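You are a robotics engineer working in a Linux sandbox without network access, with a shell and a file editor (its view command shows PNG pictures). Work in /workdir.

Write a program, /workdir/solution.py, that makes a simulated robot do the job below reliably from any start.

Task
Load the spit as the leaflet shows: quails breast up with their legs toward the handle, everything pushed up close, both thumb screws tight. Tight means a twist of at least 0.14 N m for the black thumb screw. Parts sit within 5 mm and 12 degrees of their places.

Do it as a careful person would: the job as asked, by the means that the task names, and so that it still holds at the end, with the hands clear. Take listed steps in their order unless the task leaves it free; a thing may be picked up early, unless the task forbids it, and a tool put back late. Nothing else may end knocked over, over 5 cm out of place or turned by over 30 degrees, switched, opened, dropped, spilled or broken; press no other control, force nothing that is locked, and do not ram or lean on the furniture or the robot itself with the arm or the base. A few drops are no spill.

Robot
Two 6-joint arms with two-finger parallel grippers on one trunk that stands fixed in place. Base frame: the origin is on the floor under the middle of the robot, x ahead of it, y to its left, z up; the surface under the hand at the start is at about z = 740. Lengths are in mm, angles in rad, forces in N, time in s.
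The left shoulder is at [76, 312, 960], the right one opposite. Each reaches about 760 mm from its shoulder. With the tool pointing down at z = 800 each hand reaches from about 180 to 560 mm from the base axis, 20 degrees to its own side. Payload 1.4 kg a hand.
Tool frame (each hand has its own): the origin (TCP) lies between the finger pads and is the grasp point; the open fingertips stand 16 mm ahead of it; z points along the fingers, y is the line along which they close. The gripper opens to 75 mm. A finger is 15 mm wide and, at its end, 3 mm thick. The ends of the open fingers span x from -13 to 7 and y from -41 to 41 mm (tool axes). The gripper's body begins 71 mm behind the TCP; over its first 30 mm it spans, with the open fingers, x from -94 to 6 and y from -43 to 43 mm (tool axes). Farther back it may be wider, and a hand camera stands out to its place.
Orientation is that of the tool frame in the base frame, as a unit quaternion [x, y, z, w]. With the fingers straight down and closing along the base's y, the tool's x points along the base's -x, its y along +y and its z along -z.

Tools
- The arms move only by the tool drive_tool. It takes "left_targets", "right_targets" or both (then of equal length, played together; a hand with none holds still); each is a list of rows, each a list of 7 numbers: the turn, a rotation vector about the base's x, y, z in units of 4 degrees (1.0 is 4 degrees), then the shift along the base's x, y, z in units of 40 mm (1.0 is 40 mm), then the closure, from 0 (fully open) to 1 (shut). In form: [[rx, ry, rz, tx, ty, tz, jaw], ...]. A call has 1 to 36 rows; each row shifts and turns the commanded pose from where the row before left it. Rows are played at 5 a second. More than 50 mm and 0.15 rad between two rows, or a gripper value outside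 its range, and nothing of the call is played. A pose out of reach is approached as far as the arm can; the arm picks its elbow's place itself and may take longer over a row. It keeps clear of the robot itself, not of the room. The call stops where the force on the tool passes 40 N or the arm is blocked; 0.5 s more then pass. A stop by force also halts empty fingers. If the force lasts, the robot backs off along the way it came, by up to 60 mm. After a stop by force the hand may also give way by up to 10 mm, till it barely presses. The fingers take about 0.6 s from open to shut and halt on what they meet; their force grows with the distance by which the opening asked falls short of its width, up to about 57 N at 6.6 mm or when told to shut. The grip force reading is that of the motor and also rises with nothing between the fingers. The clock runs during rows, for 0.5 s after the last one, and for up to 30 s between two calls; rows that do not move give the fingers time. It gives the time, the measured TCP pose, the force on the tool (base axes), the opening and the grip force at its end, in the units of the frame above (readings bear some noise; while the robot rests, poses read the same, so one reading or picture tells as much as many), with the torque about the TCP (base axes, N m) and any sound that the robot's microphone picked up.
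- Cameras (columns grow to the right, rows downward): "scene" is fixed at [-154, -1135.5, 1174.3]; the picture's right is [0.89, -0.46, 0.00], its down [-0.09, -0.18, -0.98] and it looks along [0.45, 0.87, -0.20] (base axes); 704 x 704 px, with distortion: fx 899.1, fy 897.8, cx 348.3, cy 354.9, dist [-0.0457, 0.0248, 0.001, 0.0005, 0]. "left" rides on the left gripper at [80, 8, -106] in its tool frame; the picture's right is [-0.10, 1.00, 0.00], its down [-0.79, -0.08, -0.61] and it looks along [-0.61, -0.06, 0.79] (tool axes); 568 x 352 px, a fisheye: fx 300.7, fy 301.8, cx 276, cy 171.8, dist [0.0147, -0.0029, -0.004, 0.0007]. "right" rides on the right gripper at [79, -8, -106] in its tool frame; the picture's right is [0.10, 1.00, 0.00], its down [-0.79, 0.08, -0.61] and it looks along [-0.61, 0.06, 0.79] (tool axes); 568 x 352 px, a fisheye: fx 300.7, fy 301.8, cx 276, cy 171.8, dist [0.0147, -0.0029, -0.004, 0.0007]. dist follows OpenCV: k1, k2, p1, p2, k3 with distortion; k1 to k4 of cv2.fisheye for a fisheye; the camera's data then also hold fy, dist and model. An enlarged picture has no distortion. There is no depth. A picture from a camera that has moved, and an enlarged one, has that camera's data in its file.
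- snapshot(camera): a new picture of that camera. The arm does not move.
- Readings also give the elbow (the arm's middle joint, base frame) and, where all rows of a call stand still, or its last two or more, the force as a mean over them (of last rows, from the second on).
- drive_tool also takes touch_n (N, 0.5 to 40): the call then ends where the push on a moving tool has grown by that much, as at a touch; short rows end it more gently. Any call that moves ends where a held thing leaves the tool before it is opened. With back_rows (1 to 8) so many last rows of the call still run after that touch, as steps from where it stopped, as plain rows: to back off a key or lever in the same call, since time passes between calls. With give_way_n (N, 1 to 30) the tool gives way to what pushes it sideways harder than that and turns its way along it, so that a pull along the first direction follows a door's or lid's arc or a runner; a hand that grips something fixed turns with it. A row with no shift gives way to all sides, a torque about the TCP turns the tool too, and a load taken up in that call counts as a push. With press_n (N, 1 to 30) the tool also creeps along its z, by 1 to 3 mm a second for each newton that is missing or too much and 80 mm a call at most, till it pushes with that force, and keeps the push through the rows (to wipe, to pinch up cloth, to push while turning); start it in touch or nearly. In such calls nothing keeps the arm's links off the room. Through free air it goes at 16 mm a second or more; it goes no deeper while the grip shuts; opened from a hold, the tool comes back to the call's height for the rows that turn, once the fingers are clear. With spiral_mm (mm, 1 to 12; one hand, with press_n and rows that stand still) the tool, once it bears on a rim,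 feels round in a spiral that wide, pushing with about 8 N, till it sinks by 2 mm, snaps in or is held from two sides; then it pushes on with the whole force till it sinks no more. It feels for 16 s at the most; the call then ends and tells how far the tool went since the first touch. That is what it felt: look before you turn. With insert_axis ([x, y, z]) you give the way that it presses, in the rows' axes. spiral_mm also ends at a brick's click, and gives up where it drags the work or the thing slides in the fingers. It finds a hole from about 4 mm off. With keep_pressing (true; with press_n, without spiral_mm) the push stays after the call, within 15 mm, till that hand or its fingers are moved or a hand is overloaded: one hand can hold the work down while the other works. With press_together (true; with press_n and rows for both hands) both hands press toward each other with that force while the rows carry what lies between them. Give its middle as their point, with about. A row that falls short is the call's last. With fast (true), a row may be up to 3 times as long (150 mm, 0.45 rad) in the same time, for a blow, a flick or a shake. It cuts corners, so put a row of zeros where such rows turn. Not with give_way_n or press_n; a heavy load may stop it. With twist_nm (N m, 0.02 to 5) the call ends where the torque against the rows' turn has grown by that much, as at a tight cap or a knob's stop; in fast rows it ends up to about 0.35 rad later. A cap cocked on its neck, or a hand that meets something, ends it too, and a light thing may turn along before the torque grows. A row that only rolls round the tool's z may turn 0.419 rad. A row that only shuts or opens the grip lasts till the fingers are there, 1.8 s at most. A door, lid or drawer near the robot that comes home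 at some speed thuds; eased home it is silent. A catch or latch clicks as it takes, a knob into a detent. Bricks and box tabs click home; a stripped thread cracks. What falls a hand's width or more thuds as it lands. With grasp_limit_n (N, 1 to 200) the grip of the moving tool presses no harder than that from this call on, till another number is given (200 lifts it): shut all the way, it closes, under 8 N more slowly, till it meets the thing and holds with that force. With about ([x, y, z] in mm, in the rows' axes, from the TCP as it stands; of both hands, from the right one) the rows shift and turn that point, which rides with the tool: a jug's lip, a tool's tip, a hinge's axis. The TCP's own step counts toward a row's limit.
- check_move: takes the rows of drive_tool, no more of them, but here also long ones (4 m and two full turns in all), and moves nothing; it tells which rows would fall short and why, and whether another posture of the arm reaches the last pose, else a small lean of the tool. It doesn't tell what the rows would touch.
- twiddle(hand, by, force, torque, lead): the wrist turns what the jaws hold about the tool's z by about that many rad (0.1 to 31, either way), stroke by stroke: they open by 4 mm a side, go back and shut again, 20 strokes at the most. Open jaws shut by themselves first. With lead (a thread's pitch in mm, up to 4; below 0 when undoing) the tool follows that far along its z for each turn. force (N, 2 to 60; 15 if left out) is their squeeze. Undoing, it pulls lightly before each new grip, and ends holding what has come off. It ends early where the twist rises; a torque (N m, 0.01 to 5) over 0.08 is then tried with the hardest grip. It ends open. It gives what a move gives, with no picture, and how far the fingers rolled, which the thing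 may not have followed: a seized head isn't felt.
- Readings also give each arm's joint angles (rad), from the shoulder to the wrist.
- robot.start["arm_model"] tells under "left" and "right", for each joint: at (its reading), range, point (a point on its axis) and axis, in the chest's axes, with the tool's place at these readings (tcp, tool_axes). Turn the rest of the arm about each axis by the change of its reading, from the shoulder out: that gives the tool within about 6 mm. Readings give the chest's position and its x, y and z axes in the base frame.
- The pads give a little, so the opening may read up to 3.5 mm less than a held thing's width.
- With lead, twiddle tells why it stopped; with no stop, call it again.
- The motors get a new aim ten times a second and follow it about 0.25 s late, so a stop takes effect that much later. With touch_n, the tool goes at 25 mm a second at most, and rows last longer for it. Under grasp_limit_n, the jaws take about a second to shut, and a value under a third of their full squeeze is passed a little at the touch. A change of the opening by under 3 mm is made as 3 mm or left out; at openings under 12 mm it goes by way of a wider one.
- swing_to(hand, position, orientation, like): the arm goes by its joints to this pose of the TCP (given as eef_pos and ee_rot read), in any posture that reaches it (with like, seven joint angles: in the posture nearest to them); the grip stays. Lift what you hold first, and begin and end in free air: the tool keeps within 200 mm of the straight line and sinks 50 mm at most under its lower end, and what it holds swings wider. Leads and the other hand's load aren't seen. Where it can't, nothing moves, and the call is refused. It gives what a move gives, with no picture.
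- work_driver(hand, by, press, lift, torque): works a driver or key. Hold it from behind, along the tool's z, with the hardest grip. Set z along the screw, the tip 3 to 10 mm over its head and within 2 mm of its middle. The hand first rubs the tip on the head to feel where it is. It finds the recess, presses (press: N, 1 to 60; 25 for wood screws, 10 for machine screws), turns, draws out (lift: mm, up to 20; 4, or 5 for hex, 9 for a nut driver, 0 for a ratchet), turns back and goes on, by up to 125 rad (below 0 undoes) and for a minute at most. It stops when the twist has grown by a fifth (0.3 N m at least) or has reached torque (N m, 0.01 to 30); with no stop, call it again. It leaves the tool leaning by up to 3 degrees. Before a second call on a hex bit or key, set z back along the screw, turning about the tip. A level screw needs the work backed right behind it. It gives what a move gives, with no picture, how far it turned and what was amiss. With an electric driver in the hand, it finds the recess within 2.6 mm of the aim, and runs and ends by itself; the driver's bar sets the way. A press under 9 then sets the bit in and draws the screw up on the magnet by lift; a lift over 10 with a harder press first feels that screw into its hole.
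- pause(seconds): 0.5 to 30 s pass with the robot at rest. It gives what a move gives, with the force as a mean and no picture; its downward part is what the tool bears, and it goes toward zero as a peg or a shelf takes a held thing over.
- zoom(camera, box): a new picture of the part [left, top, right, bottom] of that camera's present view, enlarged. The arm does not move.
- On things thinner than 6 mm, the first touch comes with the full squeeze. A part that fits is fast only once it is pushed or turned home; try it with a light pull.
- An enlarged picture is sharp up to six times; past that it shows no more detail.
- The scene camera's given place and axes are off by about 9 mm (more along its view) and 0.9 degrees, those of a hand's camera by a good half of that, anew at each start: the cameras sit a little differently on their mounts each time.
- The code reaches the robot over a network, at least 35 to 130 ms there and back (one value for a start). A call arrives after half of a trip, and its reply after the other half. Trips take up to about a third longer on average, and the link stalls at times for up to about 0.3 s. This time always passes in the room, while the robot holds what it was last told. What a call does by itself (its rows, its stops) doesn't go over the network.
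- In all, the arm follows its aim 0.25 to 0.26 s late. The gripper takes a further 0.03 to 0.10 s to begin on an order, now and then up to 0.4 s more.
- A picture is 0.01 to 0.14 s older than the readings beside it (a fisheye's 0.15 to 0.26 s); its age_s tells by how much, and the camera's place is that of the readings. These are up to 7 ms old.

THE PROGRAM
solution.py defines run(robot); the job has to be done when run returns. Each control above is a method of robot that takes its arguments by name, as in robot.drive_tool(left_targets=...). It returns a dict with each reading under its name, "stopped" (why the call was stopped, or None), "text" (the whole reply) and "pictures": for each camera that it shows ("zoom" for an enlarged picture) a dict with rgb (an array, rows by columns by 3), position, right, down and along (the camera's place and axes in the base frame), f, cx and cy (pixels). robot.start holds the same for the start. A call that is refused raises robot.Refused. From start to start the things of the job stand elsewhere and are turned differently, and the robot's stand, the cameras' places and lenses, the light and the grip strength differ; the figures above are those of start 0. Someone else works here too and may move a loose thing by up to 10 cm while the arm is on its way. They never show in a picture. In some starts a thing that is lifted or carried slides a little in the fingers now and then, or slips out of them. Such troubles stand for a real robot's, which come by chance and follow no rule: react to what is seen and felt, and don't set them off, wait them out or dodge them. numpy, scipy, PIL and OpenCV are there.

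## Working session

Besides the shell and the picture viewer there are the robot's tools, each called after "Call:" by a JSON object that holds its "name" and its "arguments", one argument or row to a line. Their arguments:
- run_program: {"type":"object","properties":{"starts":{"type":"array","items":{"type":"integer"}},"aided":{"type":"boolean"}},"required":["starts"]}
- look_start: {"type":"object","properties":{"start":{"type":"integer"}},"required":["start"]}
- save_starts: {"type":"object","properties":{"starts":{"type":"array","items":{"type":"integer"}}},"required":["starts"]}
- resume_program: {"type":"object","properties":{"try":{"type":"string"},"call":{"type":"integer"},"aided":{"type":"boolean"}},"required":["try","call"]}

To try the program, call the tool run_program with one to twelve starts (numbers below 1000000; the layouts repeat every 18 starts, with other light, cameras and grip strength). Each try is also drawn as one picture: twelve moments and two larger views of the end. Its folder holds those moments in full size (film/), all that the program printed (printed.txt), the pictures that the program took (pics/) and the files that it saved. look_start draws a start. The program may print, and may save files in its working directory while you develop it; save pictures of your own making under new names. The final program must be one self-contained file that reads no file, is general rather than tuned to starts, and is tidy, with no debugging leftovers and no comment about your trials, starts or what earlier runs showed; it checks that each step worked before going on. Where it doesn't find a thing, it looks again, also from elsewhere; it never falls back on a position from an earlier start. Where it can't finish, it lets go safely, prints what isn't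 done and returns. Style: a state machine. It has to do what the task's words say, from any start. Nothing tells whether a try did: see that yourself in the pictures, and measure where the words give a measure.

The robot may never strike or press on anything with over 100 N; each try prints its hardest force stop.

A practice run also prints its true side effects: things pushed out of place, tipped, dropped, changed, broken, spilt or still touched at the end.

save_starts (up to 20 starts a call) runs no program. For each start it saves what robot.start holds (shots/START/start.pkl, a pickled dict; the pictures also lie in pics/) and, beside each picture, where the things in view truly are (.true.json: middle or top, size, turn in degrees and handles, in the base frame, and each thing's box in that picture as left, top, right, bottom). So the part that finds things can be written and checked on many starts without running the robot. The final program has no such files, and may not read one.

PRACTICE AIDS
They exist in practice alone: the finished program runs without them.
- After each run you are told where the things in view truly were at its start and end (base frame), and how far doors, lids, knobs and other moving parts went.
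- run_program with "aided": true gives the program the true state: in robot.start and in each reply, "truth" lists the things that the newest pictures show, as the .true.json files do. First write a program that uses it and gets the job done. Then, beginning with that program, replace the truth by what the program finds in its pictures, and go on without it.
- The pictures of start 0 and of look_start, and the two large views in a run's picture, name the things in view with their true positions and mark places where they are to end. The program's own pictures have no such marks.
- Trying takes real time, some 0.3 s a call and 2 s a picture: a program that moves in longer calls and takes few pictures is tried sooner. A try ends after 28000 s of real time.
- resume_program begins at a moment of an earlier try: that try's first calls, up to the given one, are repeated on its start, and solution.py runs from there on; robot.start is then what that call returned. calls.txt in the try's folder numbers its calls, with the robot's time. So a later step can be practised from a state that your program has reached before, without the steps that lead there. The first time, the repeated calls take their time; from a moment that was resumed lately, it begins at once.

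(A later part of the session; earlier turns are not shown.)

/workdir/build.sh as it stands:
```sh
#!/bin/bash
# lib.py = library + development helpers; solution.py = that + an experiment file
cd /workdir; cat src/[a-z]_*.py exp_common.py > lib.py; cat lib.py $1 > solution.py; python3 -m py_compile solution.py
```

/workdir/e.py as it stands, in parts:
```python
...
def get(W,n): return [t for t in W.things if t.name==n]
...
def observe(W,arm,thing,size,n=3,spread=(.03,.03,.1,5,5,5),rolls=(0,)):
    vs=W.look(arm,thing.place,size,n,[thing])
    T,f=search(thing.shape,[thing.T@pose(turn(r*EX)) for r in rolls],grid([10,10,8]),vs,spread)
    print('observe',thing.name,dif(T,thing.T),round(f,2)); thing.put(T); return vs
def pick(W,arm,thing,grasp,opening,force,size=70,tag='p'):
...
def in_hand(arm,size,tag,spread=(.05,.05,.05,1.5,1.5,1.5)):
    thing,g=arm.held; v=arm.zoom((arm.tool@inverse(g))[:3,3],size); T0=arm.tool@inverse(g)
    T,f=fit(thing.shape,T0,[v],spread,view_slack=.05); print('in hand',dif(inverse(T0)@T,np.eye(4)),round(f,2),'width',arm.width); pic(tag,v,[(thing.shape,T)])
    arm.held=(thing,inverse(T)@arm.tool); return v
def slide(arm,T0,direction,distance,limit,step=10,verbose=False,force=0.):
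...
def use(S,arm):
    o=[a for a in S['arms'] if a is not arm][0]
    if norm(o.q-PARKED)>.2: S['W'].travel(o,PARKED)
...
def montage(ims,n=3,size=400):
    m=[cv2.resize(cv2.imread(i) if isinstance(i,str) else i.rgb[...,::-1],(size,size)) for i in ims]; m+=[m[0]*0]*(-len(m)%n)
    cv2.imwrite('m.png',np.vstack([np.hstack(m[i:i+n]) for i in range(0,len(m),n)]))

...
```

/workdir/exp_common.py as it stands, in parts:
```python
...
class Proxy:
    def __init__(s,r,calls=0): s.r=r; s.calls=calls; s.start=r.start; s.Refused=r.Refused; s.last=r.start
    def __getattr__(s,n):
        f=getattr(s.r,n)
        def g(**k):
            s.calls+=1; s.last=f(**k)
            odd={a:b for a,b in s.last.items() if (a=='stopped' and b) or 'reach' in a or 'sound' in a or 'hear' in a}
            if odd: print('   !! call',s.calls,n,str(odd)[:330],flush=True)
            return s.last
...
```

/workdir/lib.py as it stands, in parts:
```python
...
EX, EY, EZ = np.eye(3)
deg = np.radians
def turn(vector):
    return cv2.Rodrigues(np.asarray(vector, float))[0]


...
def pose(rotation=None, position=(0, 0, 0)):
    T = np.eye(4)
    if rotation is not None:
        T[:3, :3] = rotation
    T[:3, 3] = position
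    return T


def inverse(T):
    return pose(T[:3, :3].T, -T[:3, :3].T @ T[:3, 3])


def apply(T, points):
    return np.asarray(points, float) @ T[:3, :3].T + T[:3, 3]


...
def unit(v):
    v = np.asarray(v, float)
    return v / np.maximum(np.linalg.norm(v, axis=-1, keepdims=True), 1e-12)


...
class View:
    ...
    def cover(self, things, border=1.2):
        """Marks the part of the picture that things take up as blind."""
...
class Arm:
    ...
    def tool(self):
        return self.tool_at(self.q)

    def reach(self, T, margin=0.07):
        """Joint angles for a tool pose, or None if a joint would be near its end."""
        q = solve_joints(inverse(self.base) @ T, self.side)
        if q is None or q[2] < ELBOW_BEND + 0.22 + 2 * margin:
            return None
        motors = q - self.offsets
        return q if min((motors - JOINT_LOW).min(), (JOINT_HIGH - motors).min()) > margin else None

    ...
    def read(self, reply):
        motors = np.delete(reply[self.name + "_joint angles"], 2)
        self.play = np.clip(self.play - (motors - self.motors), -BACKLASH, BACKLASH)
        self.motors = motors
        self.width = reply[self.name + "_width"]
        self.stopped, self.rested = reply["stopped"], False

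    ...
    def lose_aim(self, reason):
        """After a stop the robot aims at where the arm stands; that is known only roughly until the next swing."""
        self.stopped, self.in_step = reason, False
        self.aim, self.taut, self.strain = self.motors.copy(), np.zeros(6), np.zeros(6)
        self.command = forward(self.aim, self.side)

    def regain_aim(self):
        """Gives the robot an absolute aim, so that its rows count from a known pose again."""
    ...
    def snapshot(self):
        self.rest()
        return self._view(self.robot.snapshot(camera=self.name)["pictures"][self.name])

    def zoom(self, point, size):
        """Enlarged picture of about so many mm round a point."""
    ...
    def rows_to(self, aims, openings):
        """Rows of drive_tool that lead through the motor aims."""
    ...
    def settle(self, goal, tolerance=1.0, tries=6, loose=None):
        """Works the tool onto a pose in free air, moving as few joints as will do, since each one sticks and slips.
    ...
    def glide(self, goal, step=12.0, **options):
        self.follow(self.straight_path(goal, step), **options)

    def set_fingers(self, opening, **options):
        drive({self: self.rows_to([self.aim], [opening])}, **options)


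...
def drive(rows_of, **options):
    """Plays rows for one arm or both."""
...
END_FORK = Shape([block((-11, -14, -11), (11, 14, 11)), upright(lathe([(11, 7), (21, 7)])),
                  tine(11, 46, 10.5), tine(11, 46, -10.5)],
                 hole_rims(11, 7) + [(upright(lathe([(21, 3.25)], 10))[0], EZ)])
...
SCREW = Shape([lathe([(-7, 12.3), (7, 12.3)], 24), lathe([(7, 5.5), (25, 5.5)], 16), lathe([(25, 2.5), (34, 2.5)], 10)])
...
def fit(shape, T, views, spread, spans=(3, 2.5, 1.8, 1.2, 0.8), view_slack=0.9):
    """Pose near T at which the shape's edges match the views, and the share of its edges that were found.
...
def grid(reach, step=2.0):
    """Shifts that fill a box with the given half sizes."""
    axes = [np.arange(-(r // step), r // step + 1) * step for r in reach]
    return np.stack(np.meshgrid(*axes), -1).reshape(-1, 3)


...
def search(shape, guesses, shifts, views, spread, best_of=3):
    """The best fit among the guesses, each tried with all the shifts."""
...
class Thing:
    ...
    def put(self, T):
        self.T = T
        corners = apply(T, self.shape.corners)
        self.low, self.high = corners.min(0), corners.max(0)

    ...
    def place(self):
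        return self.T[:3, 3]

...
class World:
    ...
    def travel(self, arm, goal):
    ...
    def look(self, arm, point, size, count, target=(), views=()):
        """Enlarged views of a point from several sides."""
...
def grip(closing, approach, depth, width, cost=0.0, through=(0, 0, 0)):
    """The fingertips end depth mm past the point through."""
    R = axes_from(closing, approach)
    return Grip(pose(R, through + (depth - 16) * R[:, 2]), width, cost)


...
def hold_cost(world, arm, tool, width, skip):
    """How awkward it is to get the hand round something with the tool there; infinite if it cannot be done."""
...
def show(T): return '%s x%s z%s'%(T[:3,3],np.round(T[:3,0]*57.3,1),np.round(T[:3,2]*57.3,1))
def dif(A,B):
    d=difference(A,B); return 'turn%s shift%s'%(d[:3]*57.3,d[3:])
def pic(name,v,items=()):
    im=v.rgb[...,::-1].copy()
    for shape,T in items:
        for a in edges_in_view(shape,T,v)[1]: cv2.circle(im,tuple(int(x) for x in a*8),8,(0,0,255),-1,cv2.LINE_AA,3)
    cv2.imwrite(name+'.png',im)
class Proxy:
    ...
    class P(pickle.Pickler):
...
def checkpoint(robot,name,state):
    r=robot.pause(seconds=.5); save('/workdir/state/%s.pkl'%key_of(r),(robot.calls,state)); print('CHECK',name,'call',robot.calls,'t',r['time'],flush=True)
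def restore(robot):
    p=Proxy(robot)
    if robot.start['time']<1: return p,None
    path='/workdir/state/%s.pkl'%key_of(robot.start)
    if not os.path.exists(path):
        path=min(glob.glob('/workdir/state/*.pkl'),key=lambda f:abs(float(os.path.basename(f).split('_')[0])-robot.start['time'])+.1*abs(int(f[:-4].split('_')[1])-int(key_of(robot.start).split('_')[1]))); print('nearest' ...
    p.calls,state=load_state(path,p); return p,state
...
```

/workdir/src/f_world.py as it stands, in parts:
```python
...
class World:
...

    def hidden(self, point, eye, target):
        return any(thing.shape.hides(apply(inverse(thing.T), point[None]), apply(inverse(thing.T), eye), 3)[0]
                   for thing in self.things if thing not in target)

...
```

```bash
cd /workdir && cat > exp7.py <<'E'
def screw_guesses(P,table):
    return [pose(turn(y*EZ)@turn(t*EY),np.r_[P[:2],table+12.6]-9*np.array([np.cos(y),np.sin(y),0])) for y in np.arange(24)*np.pi/12 for t in (0,deg(20))]
def tilted_grip(theta,depth=5):
    a=np.cos(theta)*-EZ+np.sin(theta)*EX; c=np.cos(theta)*EX+np.sin(theta)*EZ
    return grip(np.cross(a,c),a,depth,24.5)
def standing(P,az): return pose(np.c_[-EZ,np.cross([-np.cos(az),-np.sin(az),0],-EZ),[-np.cos(az),-np.sin(az),0]],P)
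def tr(robot,*names,z=0):
    for t in robot.snapshot(camera='scene').get('truth',[]):
        if any(n in t['name'] for n in names) and t['centre'][2]>z: print('   TRUE',{k:v for k,v in t.items() if k not in('box','size')})
def run(robot):
    robot,S=restore(robot); L,R=S['arms']; W=S['W']; rod=get(W,'rod')[0]
    use(S,L); L.set_fingers(75)
    sc=get(W,'screw'); print([s.place for s in sc]); s=min(sc,key=lambda s:s.place[1])
    vs=W.look(L,s.place,80,3,[s])
    t0=time.time(); T,f=search(SCREW,screw_guesses(s.place,W.table),grid([10,10,6]),vs,(.01,.1,.1,5,5,5)); print('screw',show(T),f,time.time()-t0)
    for i,v in enumerate(vs): pic('s%d'%i,v,[(SCREW,T)])
    s.shape=SCREW; s.put(T)
    fk=[t for t in get(W,'end') if t.place[2]>790][0]
    fv=observe(W,L,fk,90,2,(.1,.02,.1,5,3,3)); pic('f0',fv[0],[(END_FORK,fk.T)]); pic('f1',fv[1],[(END_FORK,fk.T)])
    for th in (0.5,0.45,0.4):
        g=tilted_grip(th); c=hold_cost(W,L,T@g.T,24.5,(s,)); print(th,c,L.reach(T@g.T))
    print([ (round(a,1),L.reach(standing(fk.place+[0,0,50],a)@g.T) is not None) for a in np.arange(-1.5,1.6,.3)])
    S['s']=s;S['fk']=fk
    checkpoint(robot,'seen',S)
    montage(['s0.png','s1.png','s2.png','f0.png','f1.png'])
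E
cat skills_dev.py exp7.py > e.py; ./build.sh e.py
```

```text
(no output)
```

Call:
{"name": "resume_program", "arguments": {
  "try": "016_start8",
  "call": 379,
  "aided": true
}}

```text
start 8: the program crashed; ended at 652 s after 10 calls; force stops 0; side effects: none; picture: runs/025_start8/film.png
truly, at the start (base frame, mm): brass spit bearing middle [452.0, 221.0, 755.0], turned -68.0 degrees; end fork middle [330.0, 175.0, 756.0], turned -19.0 degrees; raw quail middle [350.0, -38.0, 771.0], turned -81.0 degrees; double fork middle [463.0, 439.0, 751.0], turned -178.0 degrees; raw quail middle [359.0, -164.0, 771.0], turned -90.0 degrees; double fork middle [534.0, 233.0, 751.0], turned -103.0 degrees; raw quail middle [369.0, -289.0, 771.0], turned -82.0 degrees; end fork middle [464.0, 106.0, 756.0], turned -149.0 degrees; wooden spit handle middle [518.0, -45.0, 753.0], turned 45.0 degrees; black thumb screw middle [392.0, 358.0, 753.0], turned -89.0 degrees; black thumb screw middle [425.0, 310.0, 753.0], turned 173.0 degrees; steel quail tray middle [359.0, -163.0, 747.0], turned -85.0 degrees; thumb screw holder middle [340.0, 415.0, 749.0], turned -90.0 degrees
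truly, at the end (base frame, mm): brass spit bearing middle [540.0, 328.0, 819.0], turned -90.0 degrees; end fork middle [540.0, 287.0, 824.0], turned -90.0 degrees; raw quail middle [350.0, -38.0, 771.0], turned -81.0 degrees; double fork middle [463.0, 439.0, 751.0], turned -178.0 degrees; raw quail middle [359.0, -164.0, 771.0], turned -90.0 degrees; double fork middle [534.0, 233.0, 751.0], turned -103.0 degrees; raw quail middle [369.0, -289.0, 771.0], turned -82.0 degrees; end fork middle [464.0, 106.0, 756.0], turned -149.0 degrees; wooden spit handle middle [518.0, -45.0, 753.0], turned 45.0 degrees; black thumb screw middle [392.0, 358.0, 753.0], turned -89.0 degrees; black thumb screw middle [425.0, 310.0, 753.0], turned 173.0 degrees; thumb screw holder middle [340.0, 415.0, 749.0], turned -90.0 degrees; leaflet middle [730.0, 11.0, 873.0], turned -78.0 degrees; steel quail tray middle [359.0, -163.0, 747.0], turned -85.0 degrees
[array([379.2, 358.4, 748.4]), array([412.2, 310.4, 748.4])]
screw [407.9 301.1 749.1] x[ 5.8 57.  -0. ] z[-0.   0.  57.3] 0.6733735188325526 0.8773109912872314
Traceback (most recent call last):
  File "solution.py", line 1408, in run
    fv=observe(W,L,fk,90,2,(.1,.02,.1,5,3,3)); pic('f0',fv[0],[(END_FORK,fk.T)]); pic('f1',fv[1],[(END_FORK,fk.T)])
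  File "solution.py", line 1267, in observe
    vs=W.look(arm,thing.place,size,n,[thing])
  File "solution.py", line 1053, in look
    self.travel(arm, self.viewpoint(arm, point, target, [unit(point - view.eye) for view in views]))
                     ~~~~~~~~~~~~~~^^^^^^^^^^^^^^^^^^^^^^^^^^^^^^^^^^^^^^^^^^^^^^^^^^^^^^^^^^^^^^^^
  File "solution.py", line 1047, in viewpoint
    raise Trouble("the %s hand finds no place to look from" % arm.name)
<run_path>.Trouble: the left hand finds no place to look from
```

```bash
cd /workdir && python3 - <<'E'
import re
s=open('src/f_world.py').read()
s=s.replace("""    def hidden(self, point, eye, target):
        return any(""","""    def hidden(self, point, eye, target):
        point = point + 22 * unit(eye - point)
        return any(""")
open('src/f_world.py','w').write(s)
E
cat skills_dev.py exp7.py > e.py; ./build.sh e.py
```

```text
(no output)
```

Call:
{"name": "resume_program", "arguments": {
  "try": "016_start8",
  "call": 379,
  "aided": true
}}

```text
start 8: the program ran to its end; ended at 667 s after 17 calls; force stops 0; side effects: none; picture: runs/026_start8/film.png
truly, at the start (base frame, mm): brass spit bearing middle [452.0, 221.0, 755.0], turned -68.0 degrees; end fork middle [330.0, 175.0, 756.0], turned -19.0 degrees; raw quail middle [350.0, -38.0, 771.0], turned -81.0 degrees; double fork middle [463.0, 439.0, 751.0], turned -178.0 degrees; raw quail middle [359.0, -164.0, 771.0], turned -90.0 degrees; double fork middle [534.0, 233.0, 751.0], turned -103.0 degrees; raw quail middle [369.0, -289.0, 771.0], turned -82.0 degrees; end fork middle [464.0, 106.0, 756.0], turned -149.0 degrees; wooden spit handle middle [518.0, -45.0, 753.0], turned 45.0 degrees; black thumb screw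 middle [392.0, 358.0, 753.0], turned -89.0 degrees; black thumb screw middle [425.0, 310.0, 753.0], turned 173.0 degrees; steel quail tray middle [359.0, -163.0, 747.0], turned -85.0 degrees; thumb screw holder middle [340.0, 415.0, 749.0], turned -90.0 degrees
truly, at the end (base frame, mm): brass spit bearing middle [540.0, 328.0, 819.0], turned -90.0 degrees; end fork middle [540.0, 287.0, 824.0], turned -90.0 degrees; raw quail middle [350.0, -38.0, 771.0], turned -81.0 degrees; double fork middle [463.0, 439.0, 751.0], turned -178.0 degrees; raw quail middle [359.0, -164.0, 771.0], turned -90.0 degrees; double fork middle [534.0, 233.0, 751.0], turned -103.0 degrees; raw quail middle [369.0, -289.0, 771.0], turned -82.0 degrees; end fork middle [464.0, 106.0, 756.0], turned -149.0 degrees; wooden spit handle middle [518.0, -45.0, 753.0], turned 45.0 degrees; black thumb screw middle [392.0, 358.0, 753.0], turned -89.0 degrees; black thumb screw middle [425.0, 310.0, 753.0], turned 173.0 degrees; thumb screw holder middle [340.0, 415.0, 749.0], turned -90.0 degrees; leaflet middle [730.0, 11.0, 873.0], turned -78.0 degrees
[array([379.2, 358.4, 748.4]), array([412.2, 310.4, 748.4])]
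screw [408.  302.9 750.4] x[ 5.4 57.  -0.2] z[ 0.   0.2 57.3] 0.6669146956501747 0.9292840957641602
observe end turn[-0.1  0.2 -0.1] shift[ 0.8 -5.5 -2.8] 0.74
0.5 0.3449774907941551 [ 0.4  0.8  1.9  0.6  2.  -1.3]
0.45 0.3338742885197777 [ 0.3  0.7  1.9  0.6  2.  -1.3]
0.4 0.32130856445385375 [ 0.3  0.7  1.9  0.6  2.  -1.3]
[(np.float64(-1.5), False), (np.float64(-1.2), True), (np.float64(-0.9), True), (np.float64(-0.6), True), (np.float64(-0.3), True), (np.float64(0.0), True), (np.float64(0.3), True), (np.float64(0.6), True), (np.float64(0.9), True), (np.float64(1.2), True), (np.float64(1.5), False)]
CHECK seen call 396 t 667.2
```

View /workdir/runs/026_start8/m.png

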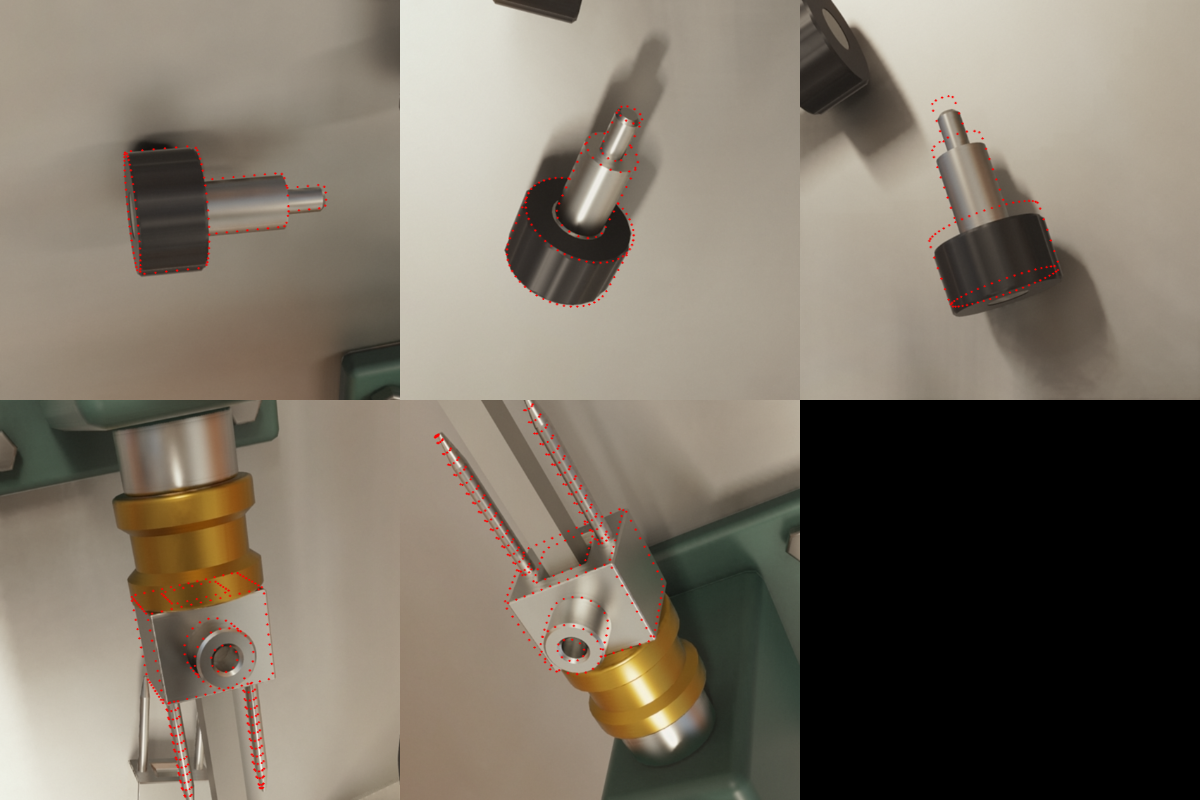

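```bash
cd /workdir && python3 - <<'E'
s=open('exp7.py').read()
s=s[:s.index('def run(')]
open('screw_dev.py','w').write(s)
E
cat > exp7.py <<'E'
def run(robot):
    robot,S=restore(robot); L,R=S['arms']; W=S['W']; rod=get(W,'rod')[0]; s=S['s']; fk=S['fk']
    g=tilted_grip(.47,5)
    pick(W,L,s,g.T,42,40,70,'s'); tr(robot,'black')
    top=apply(fk.T,[0,0,21]); az=0.
    at=lambda h,az=az,top=top: standing(top+(34+h)*EZ,az)@L.held[1]
    W.travel(L,L.reach(at(25)))
    ims=[];vs=[]
    for a in (-.6,.6,0):
        L.glide(at(5,a),8); L.settle(at(5,a),1.5,3)
        v=in_hand(L,110,'h%d'%len(ims),(.01,.05,.05,1,1,1)); v.cover([Thing('',SCREW,L.tool@inverse(L.held[1]))])
        T,f=fit(END_FORK,fk.T,[v],(.05,.01,.03,2,2,2),view_slack=.05); print('fork',dif(T,fk.T),round(f,2)); pic('k%d'%len(ims),v,[(END_FORK,T),(SCREW,L.tool@inverse(L.held[1]))]); ims.append('k%d.png'%len(ims)); vs.append(v)
    T,f=fit(END_FORK,fk.T,vs,(.05,.01,.03,2,2,2),view_slack=.5); print('fork',dif(T,fk.T),round(f,2)); fk.put(T)
    checkpoint(robot,'over',S); tr(robot,'black','end fork',z=790)
    montage(['s_pre.png','s_held.png']+ims)
E
cat skills_dev.py screw_dev.py exp7.py > e.py; ./build.sh e.py
```

```text
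(no output)
```

Call:
{"name": "resume_program", "arguments": {
  "try": "026_start8",
  "call": 396,
  "aided": true
}}

```text
start 8: the program ran to its end; ended at 725 s after 32 calls; force stops 0; side effects: qs screw1 is still touched; picture: runs/027_start8/film.png
truly, at the start (base frame, mm): brass spit bearing middle [452.0, 221.0, 755.0], turned -68.0 degrees; end fork middle [330.0, 175.0, 756.0], turned -19.0 degrees; raw quail middle [350.0, -38.0, 771.0], turned -81.0 degrees; double fork middle [463.0, 439.0, 751.0], turned -178.0 degrees; raw quail middle [359.0, -164.0, 771.0], turned -90.0 degrees; double fork middle [534.0, 233.0, 751.0], turned -103.0 degrees; raw quail middle [369.0, -289.0, 771.0], turned -82.0 degrees; end fork middle [464.0, 106.0, 756.0], turned -149.0 degrees; wooden spit handle middle [518.0, -45.0, 753.0], turned 45.0 degrees; black thumb screw middle [392.0, 358.0, 753.0], turned -89.0 degrees; black thumb screw middle [425.0, 310.0, 753.0], turned 173.0 degrees; steel quail tray middle [359.0, -163.0, 747.0], turned -85.0 degrees; thumb screw holder middle [340.0, 415.0, 749.0], turned -90.0 degrees
truly, at the end (base frame, mm): brass spit bearing middle [540.0, 328.0, 819.0], turned -90.0 degrees; end fork middle [540.0, 287.0, 824.0], turned -90.0 degrees; raw quail middle [350.0, -38.0, 771.0], turned -81.0 degrees; double fork middle [463.0, 439.0, 751.0], turned -178.0 degrees; raw quail middle [359.0, -164.0, 771.0], turned -90.0 degrees; double fork middle [534.0, 233.0, 751.0], turned -103.0 degrees; raw quail middle [369.0, -289.0, 771.0], turned -82.0 degrees; end fork middle [464.0, 106.0, 756.0], turned -149.0 degrees; wooden spit handle middle [518.0, -45.0, 753.0], turned 45.0 degrees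; black thumb screw middle [392.0, 358.0, 753.0], turned -89.0 degrees; black thumb screw middle [542.0, 303.0, 865.0], turned -137.0 degrees; thumb screw holder middle [340.0, 415.0, 749.0], turned -90.0 degrees; leaflet middle [730.0, 11.0, 873.0], turned -78.0 degrees
pregrasp turn[ 0.1 -0.  -0.4] shift[ 0.2 -1.7 -0.1] 0.89
at grasp turn[0.  0.1 0.2] shift[ 0.4  0.5 -0.9]
width 23.5 34.7
in hand turn[ 0.   0.3 -0.7] shift[ 0.5 -1.1 -0. ] 0.88 width 23.5
   TRUE {'name': 'black thumb screw', 'centre': [392.0, 358.0, 753.0], 'yaw': -89.0, 'tilt': 90, 'foot_top_z': [736.0, 769.0]}
   TRUE {'name': 'black thumb screw', 'centre': [424.0, 311.0, 762.0], 'yaw': 173.0, 'tilt': 90, 'foot_top_z': [744.0, 780.0]}
in hand turn[0.  0.  0.2] shift[ 0.  -0.2 -0.2] 0.82 width 23.5
fork turn[-0.1  0.5 -0.2] shift[ 0.1  0.4 -0.4] 0.53
in hand turn[ 0.  -0.1  0.1] shift[ 0.  -0.1 -0.1] 0.74 width 23.5
fork turn[-0.  -0.7  0.2] shift[-0.2 -0.1 -0.7] 0.47
in hand turn[-0.  -0.   0.2] shift[0.  0.1 0. ] 0.77 width 23.5
fork turn[-0.  -2.9  0.2] shift[ 0.3  0.3 -0.1] 0.51
fork turn[-0.2 -0.6  0.4] shift[ 0.2  0.2 -0.6] 0.51
CHECK over call 427 t 725.1
   TRUE {'name': 'end fork', 'centre': [540.0, 287.0, 824.0], 'yaw': -90.0, 'tilt': 0, 'foot_top_z': [808.0, 840.0]}
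   TRUE {'name': 'black thumb screw', 'centre': [542.0, 303.0, 865.0], 'yaw': -137.0, 'tilt': 1, 'foot_top_z': [845.0, 886.0]}
```

View /workdir/runs/027_start8/m.png

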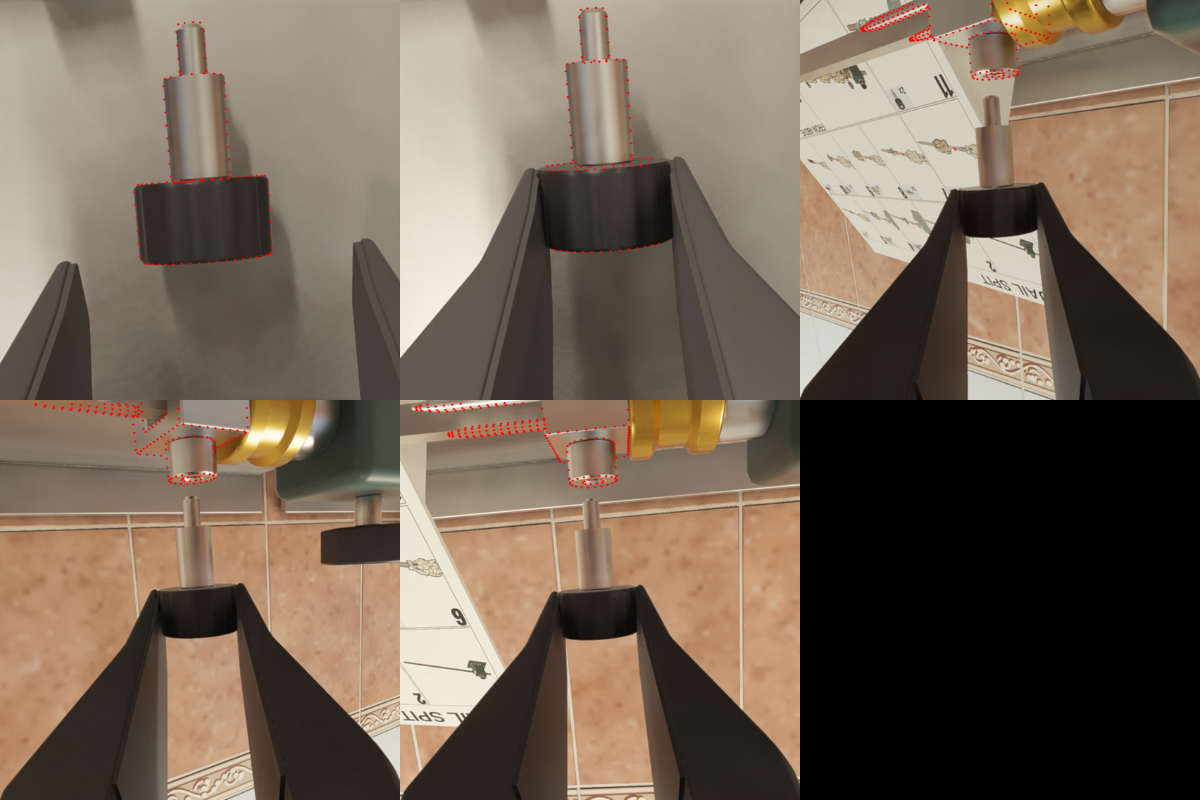

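```bash
cd /workdir && ls runs | tail -3 && cat runs/027_start8/printed.txt | tail -5
```

```text
025_start8
026_start8
027_start8
fork turn[-0.  -2.9  0.2] shift[ 0.3  0.3 -0.1] 0.51
fork turn[-0.2 -0.6  0.4] shift[ 0.2  0.2 -0.6] 0.51
CHECK over call 427 t 725.1
   TRUE {'name': 'end fork', 'centre': [540.0, 287.0, 824.0], 'yaw': -90.0, 'tilt': 0, 'foot_top_z': [808.0, 840.0]}
   TRUE {'name': 'black thumb screw', 'centre': [542.0, 303.0, 865.0], 'yaw': -137.0, 'tilt': 1, 'foot_top_z': [845.0, 886.0]}
```

```bash
cd /workdir && cat > exp7.py <<'E'
def run(robot):
    robot,S=restore(robot); L,R=S['arms']; W=S['W']; rod=get(W,'rod')[0]; s=S['s']; fk=S['fk']
    top=apply(fk.T,[0,0,21]); ims=[]
    at=lambda h,az: standing(top+(34+h)*EZ,az)@L.held[1]
    def rep(tag):
        T=L.tool@inverse(L.held[1]); print(tag,'tip',apply(T,[34,0,0])-top,'axis',T[:3,0]*57.3,'az %.0f'%np.degrees(np.arctan2(-T[1,2],-T[0,2])),robot.last['left_ft_force'],robot.last['left_torque'],robot.last.get('sound',''))
    def shot(): ims.append(L.zoom(top+10*EZ,70))
    rep('start'); L.glide(at(2,-.5),6); L.settle(at(2,-.5),.7,6); rep('over'); tr(robot,'black',z=790); shot()
    T0=at(2,-.5); print(slide(L,T0,-EZ,12,5,3,True)); rep('down'); tr(robot,'black',z=790); shot()
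    checkpoint(robot,'down',S)
    montage(ims)
E
cat skills_dev.py screw_dev.py exp7.py > e.py; ./build.sh e.py
```

```text
(no output)
```

Call:
{"name": "resume_program", "arguments": {
  "try": "027_start8",
  "call": 427,
  "aided": true
}}

```text
start 8: the program ran to its end; ended at 753 s after 26 calls; force stops 0; side effects: qs screw1 is still touched; picture: runs/028_start8/film.png
truly, at the start (base frame, mm): brass spit bearing middle [452.0, 221.0, 755.0], turned -68.0 degrees; end fork middle [330.0, 175.0, 756.0], turned -19.0 degrees; raw quail middle [350.0, -38.0, 771.0], turned -81.0 degrees; double fork middle [463.0, 439.0, 751.0], turned -178.0 degrees; raw quail middle [359.0, -164.0, 771.0], turned -90.0 degrees; double fork middle [534.0, 233.0, 751.0], turned -103.0 degrees; raw quail middle [369.0, -289.0, 771.0], turned -82.0 degrees; end fork middle [464.0, 106.0, 756.0], turned -149.0 degrees; wooden spit handle middle [518.0, -45.0, 753.0], turned 45.0 degrees; black thumb screw middle [392.0, 358.0, 753.0], turned -89.0 degrees; black thumb screw middle [425.0, 310.0, 753.0], turned 173.0 degrees; steel quail tray middle [359.0, -163.0, 747.0], turned -85.0 degrees; thumb screw holder middle [340.0, 415.0, 749.0], turned -90.0 degrees
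truly, at the end (base frame, mm): brass spit bearing middle [540.0, 328.0, 819.0], turned -90.0 degrees; end fork middle [541.0, 286.0, 824.0], turned -90.0 degrees; raw quail middle [350.0, -38.0, 771.0], turned -81.0 degrees; double fork middle [463.0, 439.0, 751.0], turned -178.0 degrees; raw quail middle [359.0, -164.0, 771.0], turned -90.0 degrees; double fork middle [534.0, 233.0, 751.0], turned -103.0 degrees; raw quail middle [369.0, -289.0, 771.0], turned -82.0 degrees; end fork middle [464.0, 106.0, 756.0], turned -149.0 degrees; wooden spit handle middle [518.0, -45.0, 753.0], turned 45.0 degrees; black thumb screw middle [392.0, 358.0, 753.0], turned -89.0 degrees; black thumb screw middle [544.0, 305.0, 861.0], turned -166.0 degrees; thumb screw holder middle [340.0, 415.0, 749.0], turned -90.0 degrees; leaflet middle [730.0, 11.0, 873.0], turned -78.0 degrees
start tip [ 0.9 -1.5  5.2] axis [  0.5  -0.2 -57.3] az -0 [2.4, -0.4, -1.3] [0.02, 0.06, 0.06] 
over tip [0.1 1.1 2.2] axis [ -0.1   0.1 -57.3] az -29 [-2.9, -1.4, 0.0] [0.0, -0.06, -0.01] 
   TRUE {'name': 'black thumb screw', 'centre': [541.0, 305.0, 863.0], 'yaw': -166.0, 'tilt': 1, 'foot_top_z': [842.0, 883.0]}
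  slide 3.6/2.8 F 0.0 turn[0.  0.5 0.1] shift[-0.3  1.1  0. ] [-1.1, -0.5, 2.2] 23.5 
  slide 4.1/6.6 F 0.0 turn[-0.3 -0.2  0.1] shift[1.6 0.4 0. ] [0.0, -0.2, 2.6] 23.8 
  slide 3.7/7.1 F 0.4 turn[-0.2 -0.7  0.1] shift[2.9 0.7 0. ] [-0.1, 0.4, 3.2] 23.5 
  slide 3.0/6.7 F 1.1 turn[-0.2 -0.6  0.1] shift[2.8 0.7 0. ] [2.6, 0.6, -0.2] 23.5 
  slide 3.1/6.0 F 1.7 turn[-0.2 -0.6  0.1] shift[2.6 0.6 0. ] [2.1, 0.6, -0.2] 23.5 
  slide 3.2/6.1 F 2.2 turn[-0.2 -0.6  0.1] shift[2.7 0.8 0. ] [2.4, 0.6, 0.2] 23.5 
  slide 3.2/6.2 F 2.8 turn[-0.2 -0.6  0.1] shift[2.7 0.8 0. ] [3.6, 0.0, 1.2] 23.5 
  slide 3.3/6.2 F 3.3 turn[-0.2 -0.6  0.2] shift[2.7 1.1 0. ] [3.7, 0.3, 0.0] 23.5 
  slide 3.3/6.3 F 3.8 turn[-0.1 -0.6  0.1] shift[2.8 1.1 0. ] [4.1, 1.2, 3.0] 23.5 
  slide 3.3/6.3 F 4.4 turn[-0.1 -0.6  0.1] shift[2.8 1.1 0. ] [4.2, 0.9, 2.5] 23.5 
  slide 3.6/6.3 F 4.9 turn[-0.1 -0.6  0.1] shift[2.5 1.1 0. ] [3.1, 1.0, 2.8] 23.5 
  slide 3.6/6.6 F 5.0 turn[-0.  -0.6  0.2] shift[2.5 1.2 0. ] [2.5, 0.9, 2.4] 23.5 
  blocked 3.6350622106489254 5.0 None
(np.float64(3.6350622106489254), np.float64(5.0))
down tip [ 2.9  1.2 -1.5] axis [  0.6  -0.  -57.3] az -28 [2.5, 0.9, 2.4] [-0.1, -0.11, -0.01] 
   TRUE {'name': 'black thumb screw', 'centre': [544.0, 305.0, 861.0], 'yaw': -166.0, 'tilt': 1, 'foot_top_z': [840.0, 882.0]}
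CHECK down call 453 t 753.0
```

View /workdir/runs/028_start8/m.png

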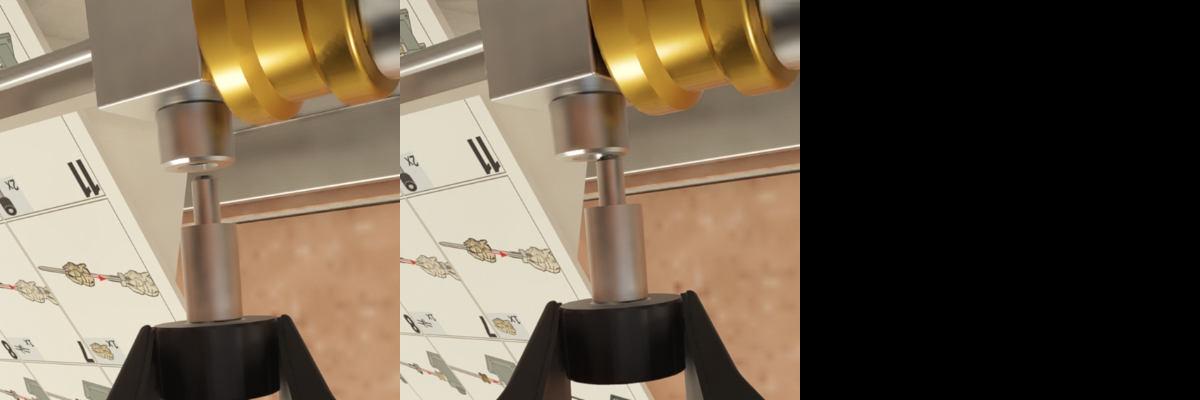

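```bash
cd /workdir && cat >> screw_dev.py <<'E'
def tools(robot,S,arm,fk):
    top=apply(fk.T,[0,0,21]); ims=[]
    at=lambda h,az: standing(top+(34+h)*EZ,az)@arm.held[1]
    def rep(tag):
        T=arm.tool@inverse(arm.held[1]); print(tag,'tip',apply(T,[34,0,0])-top,'axis',T[:2,0]*57.3,'az %.0f'%np.degrees(np.arctan2(-T[1,2],-T[0,2])),robot.last[arm.name+'_ft_force'],robot.last[arm.name+'_torque'],arm.width,end=' ')
        for t in robot.snapshot(camera='scene').get('truth',[]):
            if t['centre'][2]>790 and ('black' in t['name'] or 'end fork' in t['name']): print(t['name'][:2],[int(x) for x in t['centre']],int(t['yaw']),t['tilt'],end=' ')
        print()
    def shot(): ims.append(arm.zoom(top+10*EZ,70))
    return top,ims,at,rep,shot
E
cat > exp7.py <<'E'
def run(robot):
    robot,S=restore(robot); L,R=S['arms']; W=S['W']; rod=get(W,'rod')[0]; s=S['s']; fk=S['fk']
    top,ims,at,rep,shot=tools(robot,S,L,fk)
    L.glide(at(1,0),6); L.settle(at(1,0),.7,6); rep('over'); shot()
    r=drive({L:L.rows_to([L.aim]*2,[0,0])},press_n=8,spiral_mm=4,insert_axis=[0,0,-1]); print(r['text'][:700]); rep('spiral'); shot()
    checkpoint(robot,'spiral',S)
    montage(ims)
E
cat skills_dev.py screw_dev.py exp7.py > e.py; ./build.sh e.py
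```

```text
(no output)
```

Call:
{"name": "resume_program", "arguments": {
  "try": "027_start8",
  "call": 427,
  "aided": true
}}

```text
start 8: the program ran to its end; ended at 755 s after 15 calls; force stops 0; side effects: qs screw1 is still touched; picture: runs/029_start8/film.png
truly, at the start (base frame, mm): brass spit bearing middle [452.0, 221.0, 755.0], turned -68.0 degrees; end fork middle [330.0, 175.0, 756.0], turned -19.0 degrees; raw quail middle [350.0, -38.0, 771.0], turned -81.0 degrees; double fork middle [463.0, 439.0, 751.0], turned -178.0 degrees; raw quail middle [359.0, -164.0, 771.0], turned -90.0 degrees; double fork middle [534.0, 233.0, 751.0], turned -103.0 degrees; raw quail middle [369.0, -289.0, 771.0], turned -82.0 degrees; end fork middle [464.0, 106.0, 756.0], turned -149.0 degrees; wooden spit handle middle [518.0, -45.0, 753.0], turned 45.0 degrees; black thumb screw middle [392.0, 358.0, 753.0], turned -89.0 degrees; black thumb screw middle [425.0, 310.0, 753.0], turned 173.0 degrees; steel quail tray middle [359.0, -163.0, 747.0], turned -85.0 degrees; thumb screw holder middle [340.0, 415.0, 749.0], turned -90.0 degrees
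truly, at the end (base frame, mm): brass spit bearing middle [540.0, 328.0, 819.0], turned -90.0 degrees; end fork middle [541.0, 287.0, 825.0], turned -90.0 degrees; raw quail middle [350.0, -38.0, 771.0], turned -81.0 degrees; double fork middle [463.0, 439.0, 751.0], turned -178.0 degrees; raw quail middle [359.0, -164.0, 771.0], turned -90.0 degrees; double fork middle [534.0, 233.0, 751.0], turned -103.0 degrees; raw quail middle [369.0, -289.0, 771.0], turned -82.0 degrees; end fork middle [464.0, 106.0, 756.0], turned -149.0 degrees; wooden spit handle middle [518.0, -45.0, 753.0], turned 45.0 degrees; black thumb screw middle [392.0, 358.0, 753.0], turned -89.0 degrees; black thumb screw middle [546.0, 305.0, 857.0], turned -138.0 degrees; thumb screw holder middle [340.0, 415.0, 749.0], turned -90.0 degrees; leaflet middle [730.0, 11.0, 873.0], turned -78.0 degrees
over tip [-0.6 -0.1  0.5] axis [ 0.  -0.5] az -0 [0.0, 0.2, 0.7] [0.0, 0.04, 0.02] 23.5 en [540, 287, 824] -90 0 bl [541, 305, 862] -137 1 
time: 751.9
left_eef_pos: [529.7, 306.3, 886.0]
left_ee_rot: [0.013, 0.762, -0.012, 0.647]
left_ft_force: [-4.0, -1.8, 9.8]
left_mean force: [-2.97, -0.35, 8.38]
left_torque: [-0.05, 0.12, 0.03]
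left_width: 23.5
left_grip_force: 34.6
left_joint angles: [-0.038, 0.452, 0.0, 2.501, -1.22, 1.497, -0.01]
left_elbow: [195.0, 305.0, 1197.9]
right_eef_pos: [172.3, -500.0, 1001.0]
right_ee_rot: [0.221, 0.973, -0.048, 0.046]
right_ft_force: [1.9, -1.0, 1.7]
right_mean force: [2.23, -1.53, 1.22]
right_torque: [-0.04, -0.01, -0.05]
right_width: 0.0
right_grip_force: 45.5
right_joint angles: [-0.96, -0.14, 0.0, 1.861, 1.288, 1.58, -0.513]
right_elbow: [50.1, -285.9, 1221.0]
left joints allow a turn abou
spiral tip [14.7  0.1 -9.1] axis [12.8 -1.1] az -2 [-4.0, -1.8, 9.8] [-0.05, 0.12, 0.03] 23.5 en [541, 287, 825] -90 8 bl [546, 305, 857] -138 8 
CHECK spiral call 442 t 754.7
```

```bash
cd /workdir && cat > exp7.py <<'E'
def run(robot):
    robot,S=restore(robot); L,R=S['arms']; W=S['W']; rod=get(W,'rod')[0]; s=S['s']; fk=S['fk']
    top,ims,at,rep,shot=tools(robot,S,L,fk)
    L.lose_aim('x'); L.regain_aim(); rep('regained'); shot()
    in_hand(L,90,'h',(.01,.1,.05,2,1,1)); rep('refit')
    L.glide(at(-3,0),4); L.settle(at(-3,0),1,4); rep('upright'); shot()
    g=L.held[1]
    L.set_fingers(36); rep('released'); shot()
    checkpoint(robot,'released',S)
    L.glide(at(-3,.7),10); L.settle(at(-3,.7),1,3); L.set_fingers(0,grasp_limit_n=20); rep('regrip')
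    for a in (.3,-.1,-.5,-.7):
        L.glide(at(-3,a),8); rep('turn')
    shot(); L.set_fingers(36); rep('released'); shot()
    montage(ims)
E
cat skills_dev.py screw_dev.py exp7.py > e.py; ./build.sh e.py
```

```text
(no output)
```

Call:
{"name": "resume_program", "arguments": {
  "try": "029_start8",
  "call": 442,
  "aided": true
}}

```text
start 8: the program crashed; ended at 758 s after 5 calls; force stops 0; side effects: qs screw1 is still touched; picture: runs/030_start8/film.png
truly, at the start (base frame, mm): brass spit bearing middle [452.0, 221.0, 755.0], turned -68.0 degrees; end fork middle [330.0, 175.0, 756.0], turned -19.0 degrees; raw quail middle [350.0, -38.0, 771.0], turned -81.0 degrees; double fork middle [463.0, 439.0, 751.0], turned -178.0 degrees; raw quail middle [359.0, -164.0, 771.0], turned -90.0 degrees; double fork middle [534.0, 233.0, 751.0], turned -103.0 degrees; raw quail middle [369.0, -289.0, 771.0], turned -82.0 degrees; end fork middle [464.0, 106.0, 756.0], turned -149.0 degrees; wooden spit handle middle [518.0, -45.0, 753.0], turned 45.0 degrees; black thumb screw middle [392.0, 358.0, 753.0], turned -89.0 degrees; black thumb screw middle [425.0, 310.0, 753.0], turned 173.0 degrees; steel quail tray middle [359.0, -163.0, 747.0], turned -85.0 degrees; thumb screw holder middle [340.0, 415.0, 749.0], turned -90.0 degrees
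truly, at the end (base frame, mm): brass spit bearing middle [540.0, 328.0, 819.0], turned -90.0 degrees; end fork middle [541.0, 287.0, 825.0], turned -90.0 degrees; raw quail middle [350.0, -38.0, 771.0], turned -81.0 degrees; double fork middle [463.0, 439.0, 751.0], turned -178.0 degrees; raw quail middle [359.0, -164.0, 771.0], turned -90.0 degrees; double fork middle [534.0, 233.0, 751.0], turned -103.0 degrees; raw quail middle [369.0, -289.0, 771.0], turned -82.0 degrees; end fork middle [464.0, 106.0, 756.0], turned -149.0 degrees; wooden spit handle middle [518.0, -45.0, 753.0], turned 45.0 degrees; black thumb screw middle [392.0, 358.0, 753.0], turned -89.0 degrees; black thumb screw middle [546.0, 305.0, 857.0], turned -138.0 degrees; thumb screw holder middle [340.0, 415.0, 749.0], turned -90.0 degrees; leaflet middle [730.0, 11.0, 873.0], turned -78.0 degrees
regained tip [15.6 -0.1 -6.5] axis [13.2 -1.1] az -2 [-2.5, -0.6, 2.4] [0.0, 0.22, 0.01] 23.5 en [541, 287, 825] -90 9 bl [546, 305, 857] -138 8 
in hand turn[-0.  -1.2  0.2] shift[ 0.4 -0.   0. ] 0.36 width 23.5
Traceback (most recent call last):
  File "solution.py", line 1414, in run
    in_hand(L,90,'h',(.01,.1,.05,2,1,1)); rep('refit')
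                                          ~~~^^^^^^^^^
  File "solution.py", line 1404, in rep
    T=arm.tool@inverse(arm.held[1]); print(tag,'tip',apply(T,[34,0,0])-top,'axis',T[:2,0]*57.3,'az %.0f'%np.degrees(np.arctan2(-T[1,2],-T[0,2])),robot.last[arm.name+'_ft_force'],robot.last[arm.name+'_torque'],arm.width,end=' ')
                                                                                                                                                 ~~~~~~~~~~^^^^^^^^^^^^^^^^^^^^^^
KeyError: 'left_ft_force'
```

```bash
cd /workdir && python3 - <<'E'
s=open('exp_common.py').read()
s=s.replace("s.calls+=1; s.last=f(**k)\n","s.calls+=1; s.last=f(**k)\n            if 'left_width' in s.last: s.read=s.last\n").replace("s.last=r.start\n","s.last=s.read=r.start\n")
open('exp_common.py','w').write(s)
s=open('screw_dev.py').read().replace("robot.last[","robot.read[")
open('screw_dev.py','w').write(s)
E
cat > exp7.py <<'E'
def run(robot):
    robot,S=restore(robot); L,R=S['arms']; W=S['W']; rod=get(W,'rod')[0]; s=S['s']; fk=S['fk']
    top,ims,at,rep,shot=tools(robot,S,L,fk)
    L.lose_aim('x'); L.regain_aim(); shot()
    L.set_fingers(36); rep('released'); shot()
    L.glide(at(-3,.7),10); L.settle(at(-3,.7),1,3); rep('placed'); shot(); checkpoint(robot,'released',S)
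    L.set_fingers(0,grasp_limit_n=20); rep('regrip')
    for a in (.3,-.1,-.5,-.7):
        L.glide(at(-3,a),8); rep('turn')
    shot(); L.set_fingers(36); rep('released'); shot()
    montage(ims)
E
cat skills_dev.py screw_dev.py exp7.py > e.py; ./build.sh e.py
```

```text
(no output)
```

Call:
{"name": "resume_program", "arguments": {
  "try": "029_start8",
  "call": 442,
  "aided": true
}}

```text
start 8: the program ran to its end; ended at 788 s after 30 calls; force stops 0; side effects: none; picture: runs/031_start8/film.png
truly, at the start (base frame, mm): brass spit bearing middle [452.0, 221.0, 755.0], turned -68.0 degrees; end fork middle [330.0, 175.0, 756.0], turned -19.0 degrees; raw quail middle [350.0, -38.0, 771.0], turned -81.0 degrees; double fork middle [463.0, 439.0, 751.0], turned -178.0 degrees; raw quail middle [359.0, -164.0, 771.0], turned -90.0 degrees; double fork middle [534.0, 233.0, 751.0], turned -103.0 degrees; raw quail middle [369.0, -289.0, 771.0], turned -82.0 degrees; end fork middle [464.0, 106.0, 756.0], turned -149.0 degrees; wooden spit handle middle [518.0, -45.0, 753.0], turned 45.0 degrees; black thumb screw middle [392.0, 358.0, 753.0], turned -89.0 degrees; black thumb screw middle [425.0, 310.0, 753.0], turned 173.0 degrees; steel quail tray middle [359.0, -163.0, 747.0], turned -85.0 degrees; thumb screw holder middle [340.0, 415.0, 749.0], turned -90.0 degrees
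truly, at the end (base frame, mm): brass spit bearing middle [540.0, 328.0, 819.0], turned -90.0 degrees; end fork middle [539.0, 286.0, 824.0], turned -93.0 degrees; raw quail middle [350.0, -38.0, 771.0], turned -81.0 degrees; double fork middle [463.0, 439.0, 751.0], turned -178.0 degrees; raw quail middle [359.0, -164.0, 771.0], turned -90.0 degrees; double fork middle [534.0, 233.0, 751.0], turned -103.0 degrees; raw quail middle [369.0, -289.0, 771.0], turned -82.0 degrees; end fork middle [464.0, 106.0, 756.0], turned -149.0 degrees; wooden spit handle middle [518.0, -45.0, 753.0], turned 45.0 degrees; black thumb screw middle [392.0, 358.0, 753.0], turned -89.0 degrees; black thumb screw middle [540.0, 304.0, 857.0], turned 143.0 degrees; thumb screw holder middle [340.0, 415.0, 749.0], turned -90.0 degrees; leaflet middle [730.0, 11.0, 873.0], turned -78.0 degrees
released tip [15.6 -0.5 -6.5] axis [13.2 -1.2] az -2 [-1.4, 0.1, 0.7] [0.0, 0.0, 0.01] 35.6 en [540, 287, 824] -90 0 bl [540, 305, 857] -138 0 
placed tip [-0.2 -0.4 -3.2] axis [-0.2  0.2] az 40 [-3.7, 2.0, 0.8] [0.02, -0.07, -0.02] 35.6 en [540, 287, 824] -90 0 bl [540, 305, 857] -138 0 
CHECK released call 456 t 769.3
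regrip tip [-0.1 -0.5 -3.2] axis [-0.2  0.2] az 40 [-3.4, 1.2, 1.1] [-0.01, 0.0, 0.0] 24.4 en [540, 287, 824] -90 1 bl [541, 304, 857] -138 1 
turn tip [ 2.  -0.1 -2.2] axis [-0.5  0.3] az 18 [2.5, -1.8, -0.1] [-0.03, 0.14, 0.09] 24.4 en [539, 287, 824] -93 2 bl [541, 304, 857] -160 2 
turn tip [ 0.1 -1.7 -3.9] axis [ 0.3 -0.4] az -6 [-2.4, -1.0, -0.6] [-0.02, -0.13, 0.09] 24.4 en [539, 286, 825] -94 0 bl [540, 304, 857] 176 0 
turn tip [-0.5 -0.9 -2.5] axis [0.  0.1] az -28 [-2.0, -1.7, 0.7] [-0.03, -0.09, 0.08] 24.4 en [539, 286, 824] -93 1 bl [539, 303, 857] 154 1 
turn tip [ 0.3 -1.4 -2. ] axis [-0.  0.] az -40 [-4.3, -3.3, 0.0] [0.01, 0.0, 0.06] 24.4 en [539, 286, 824] -94 1 bl [540, 304, 857] 143 1 
released tip [-0.1  0.3 -2.6] axis [-0.  -0.1] az -40 [-3.5, -2.1, 1.3] [0.02, -0.03, 0.07] 36.4 en [539, 286, 824] -93 0 bl [540, 304, 857] 143 0
```

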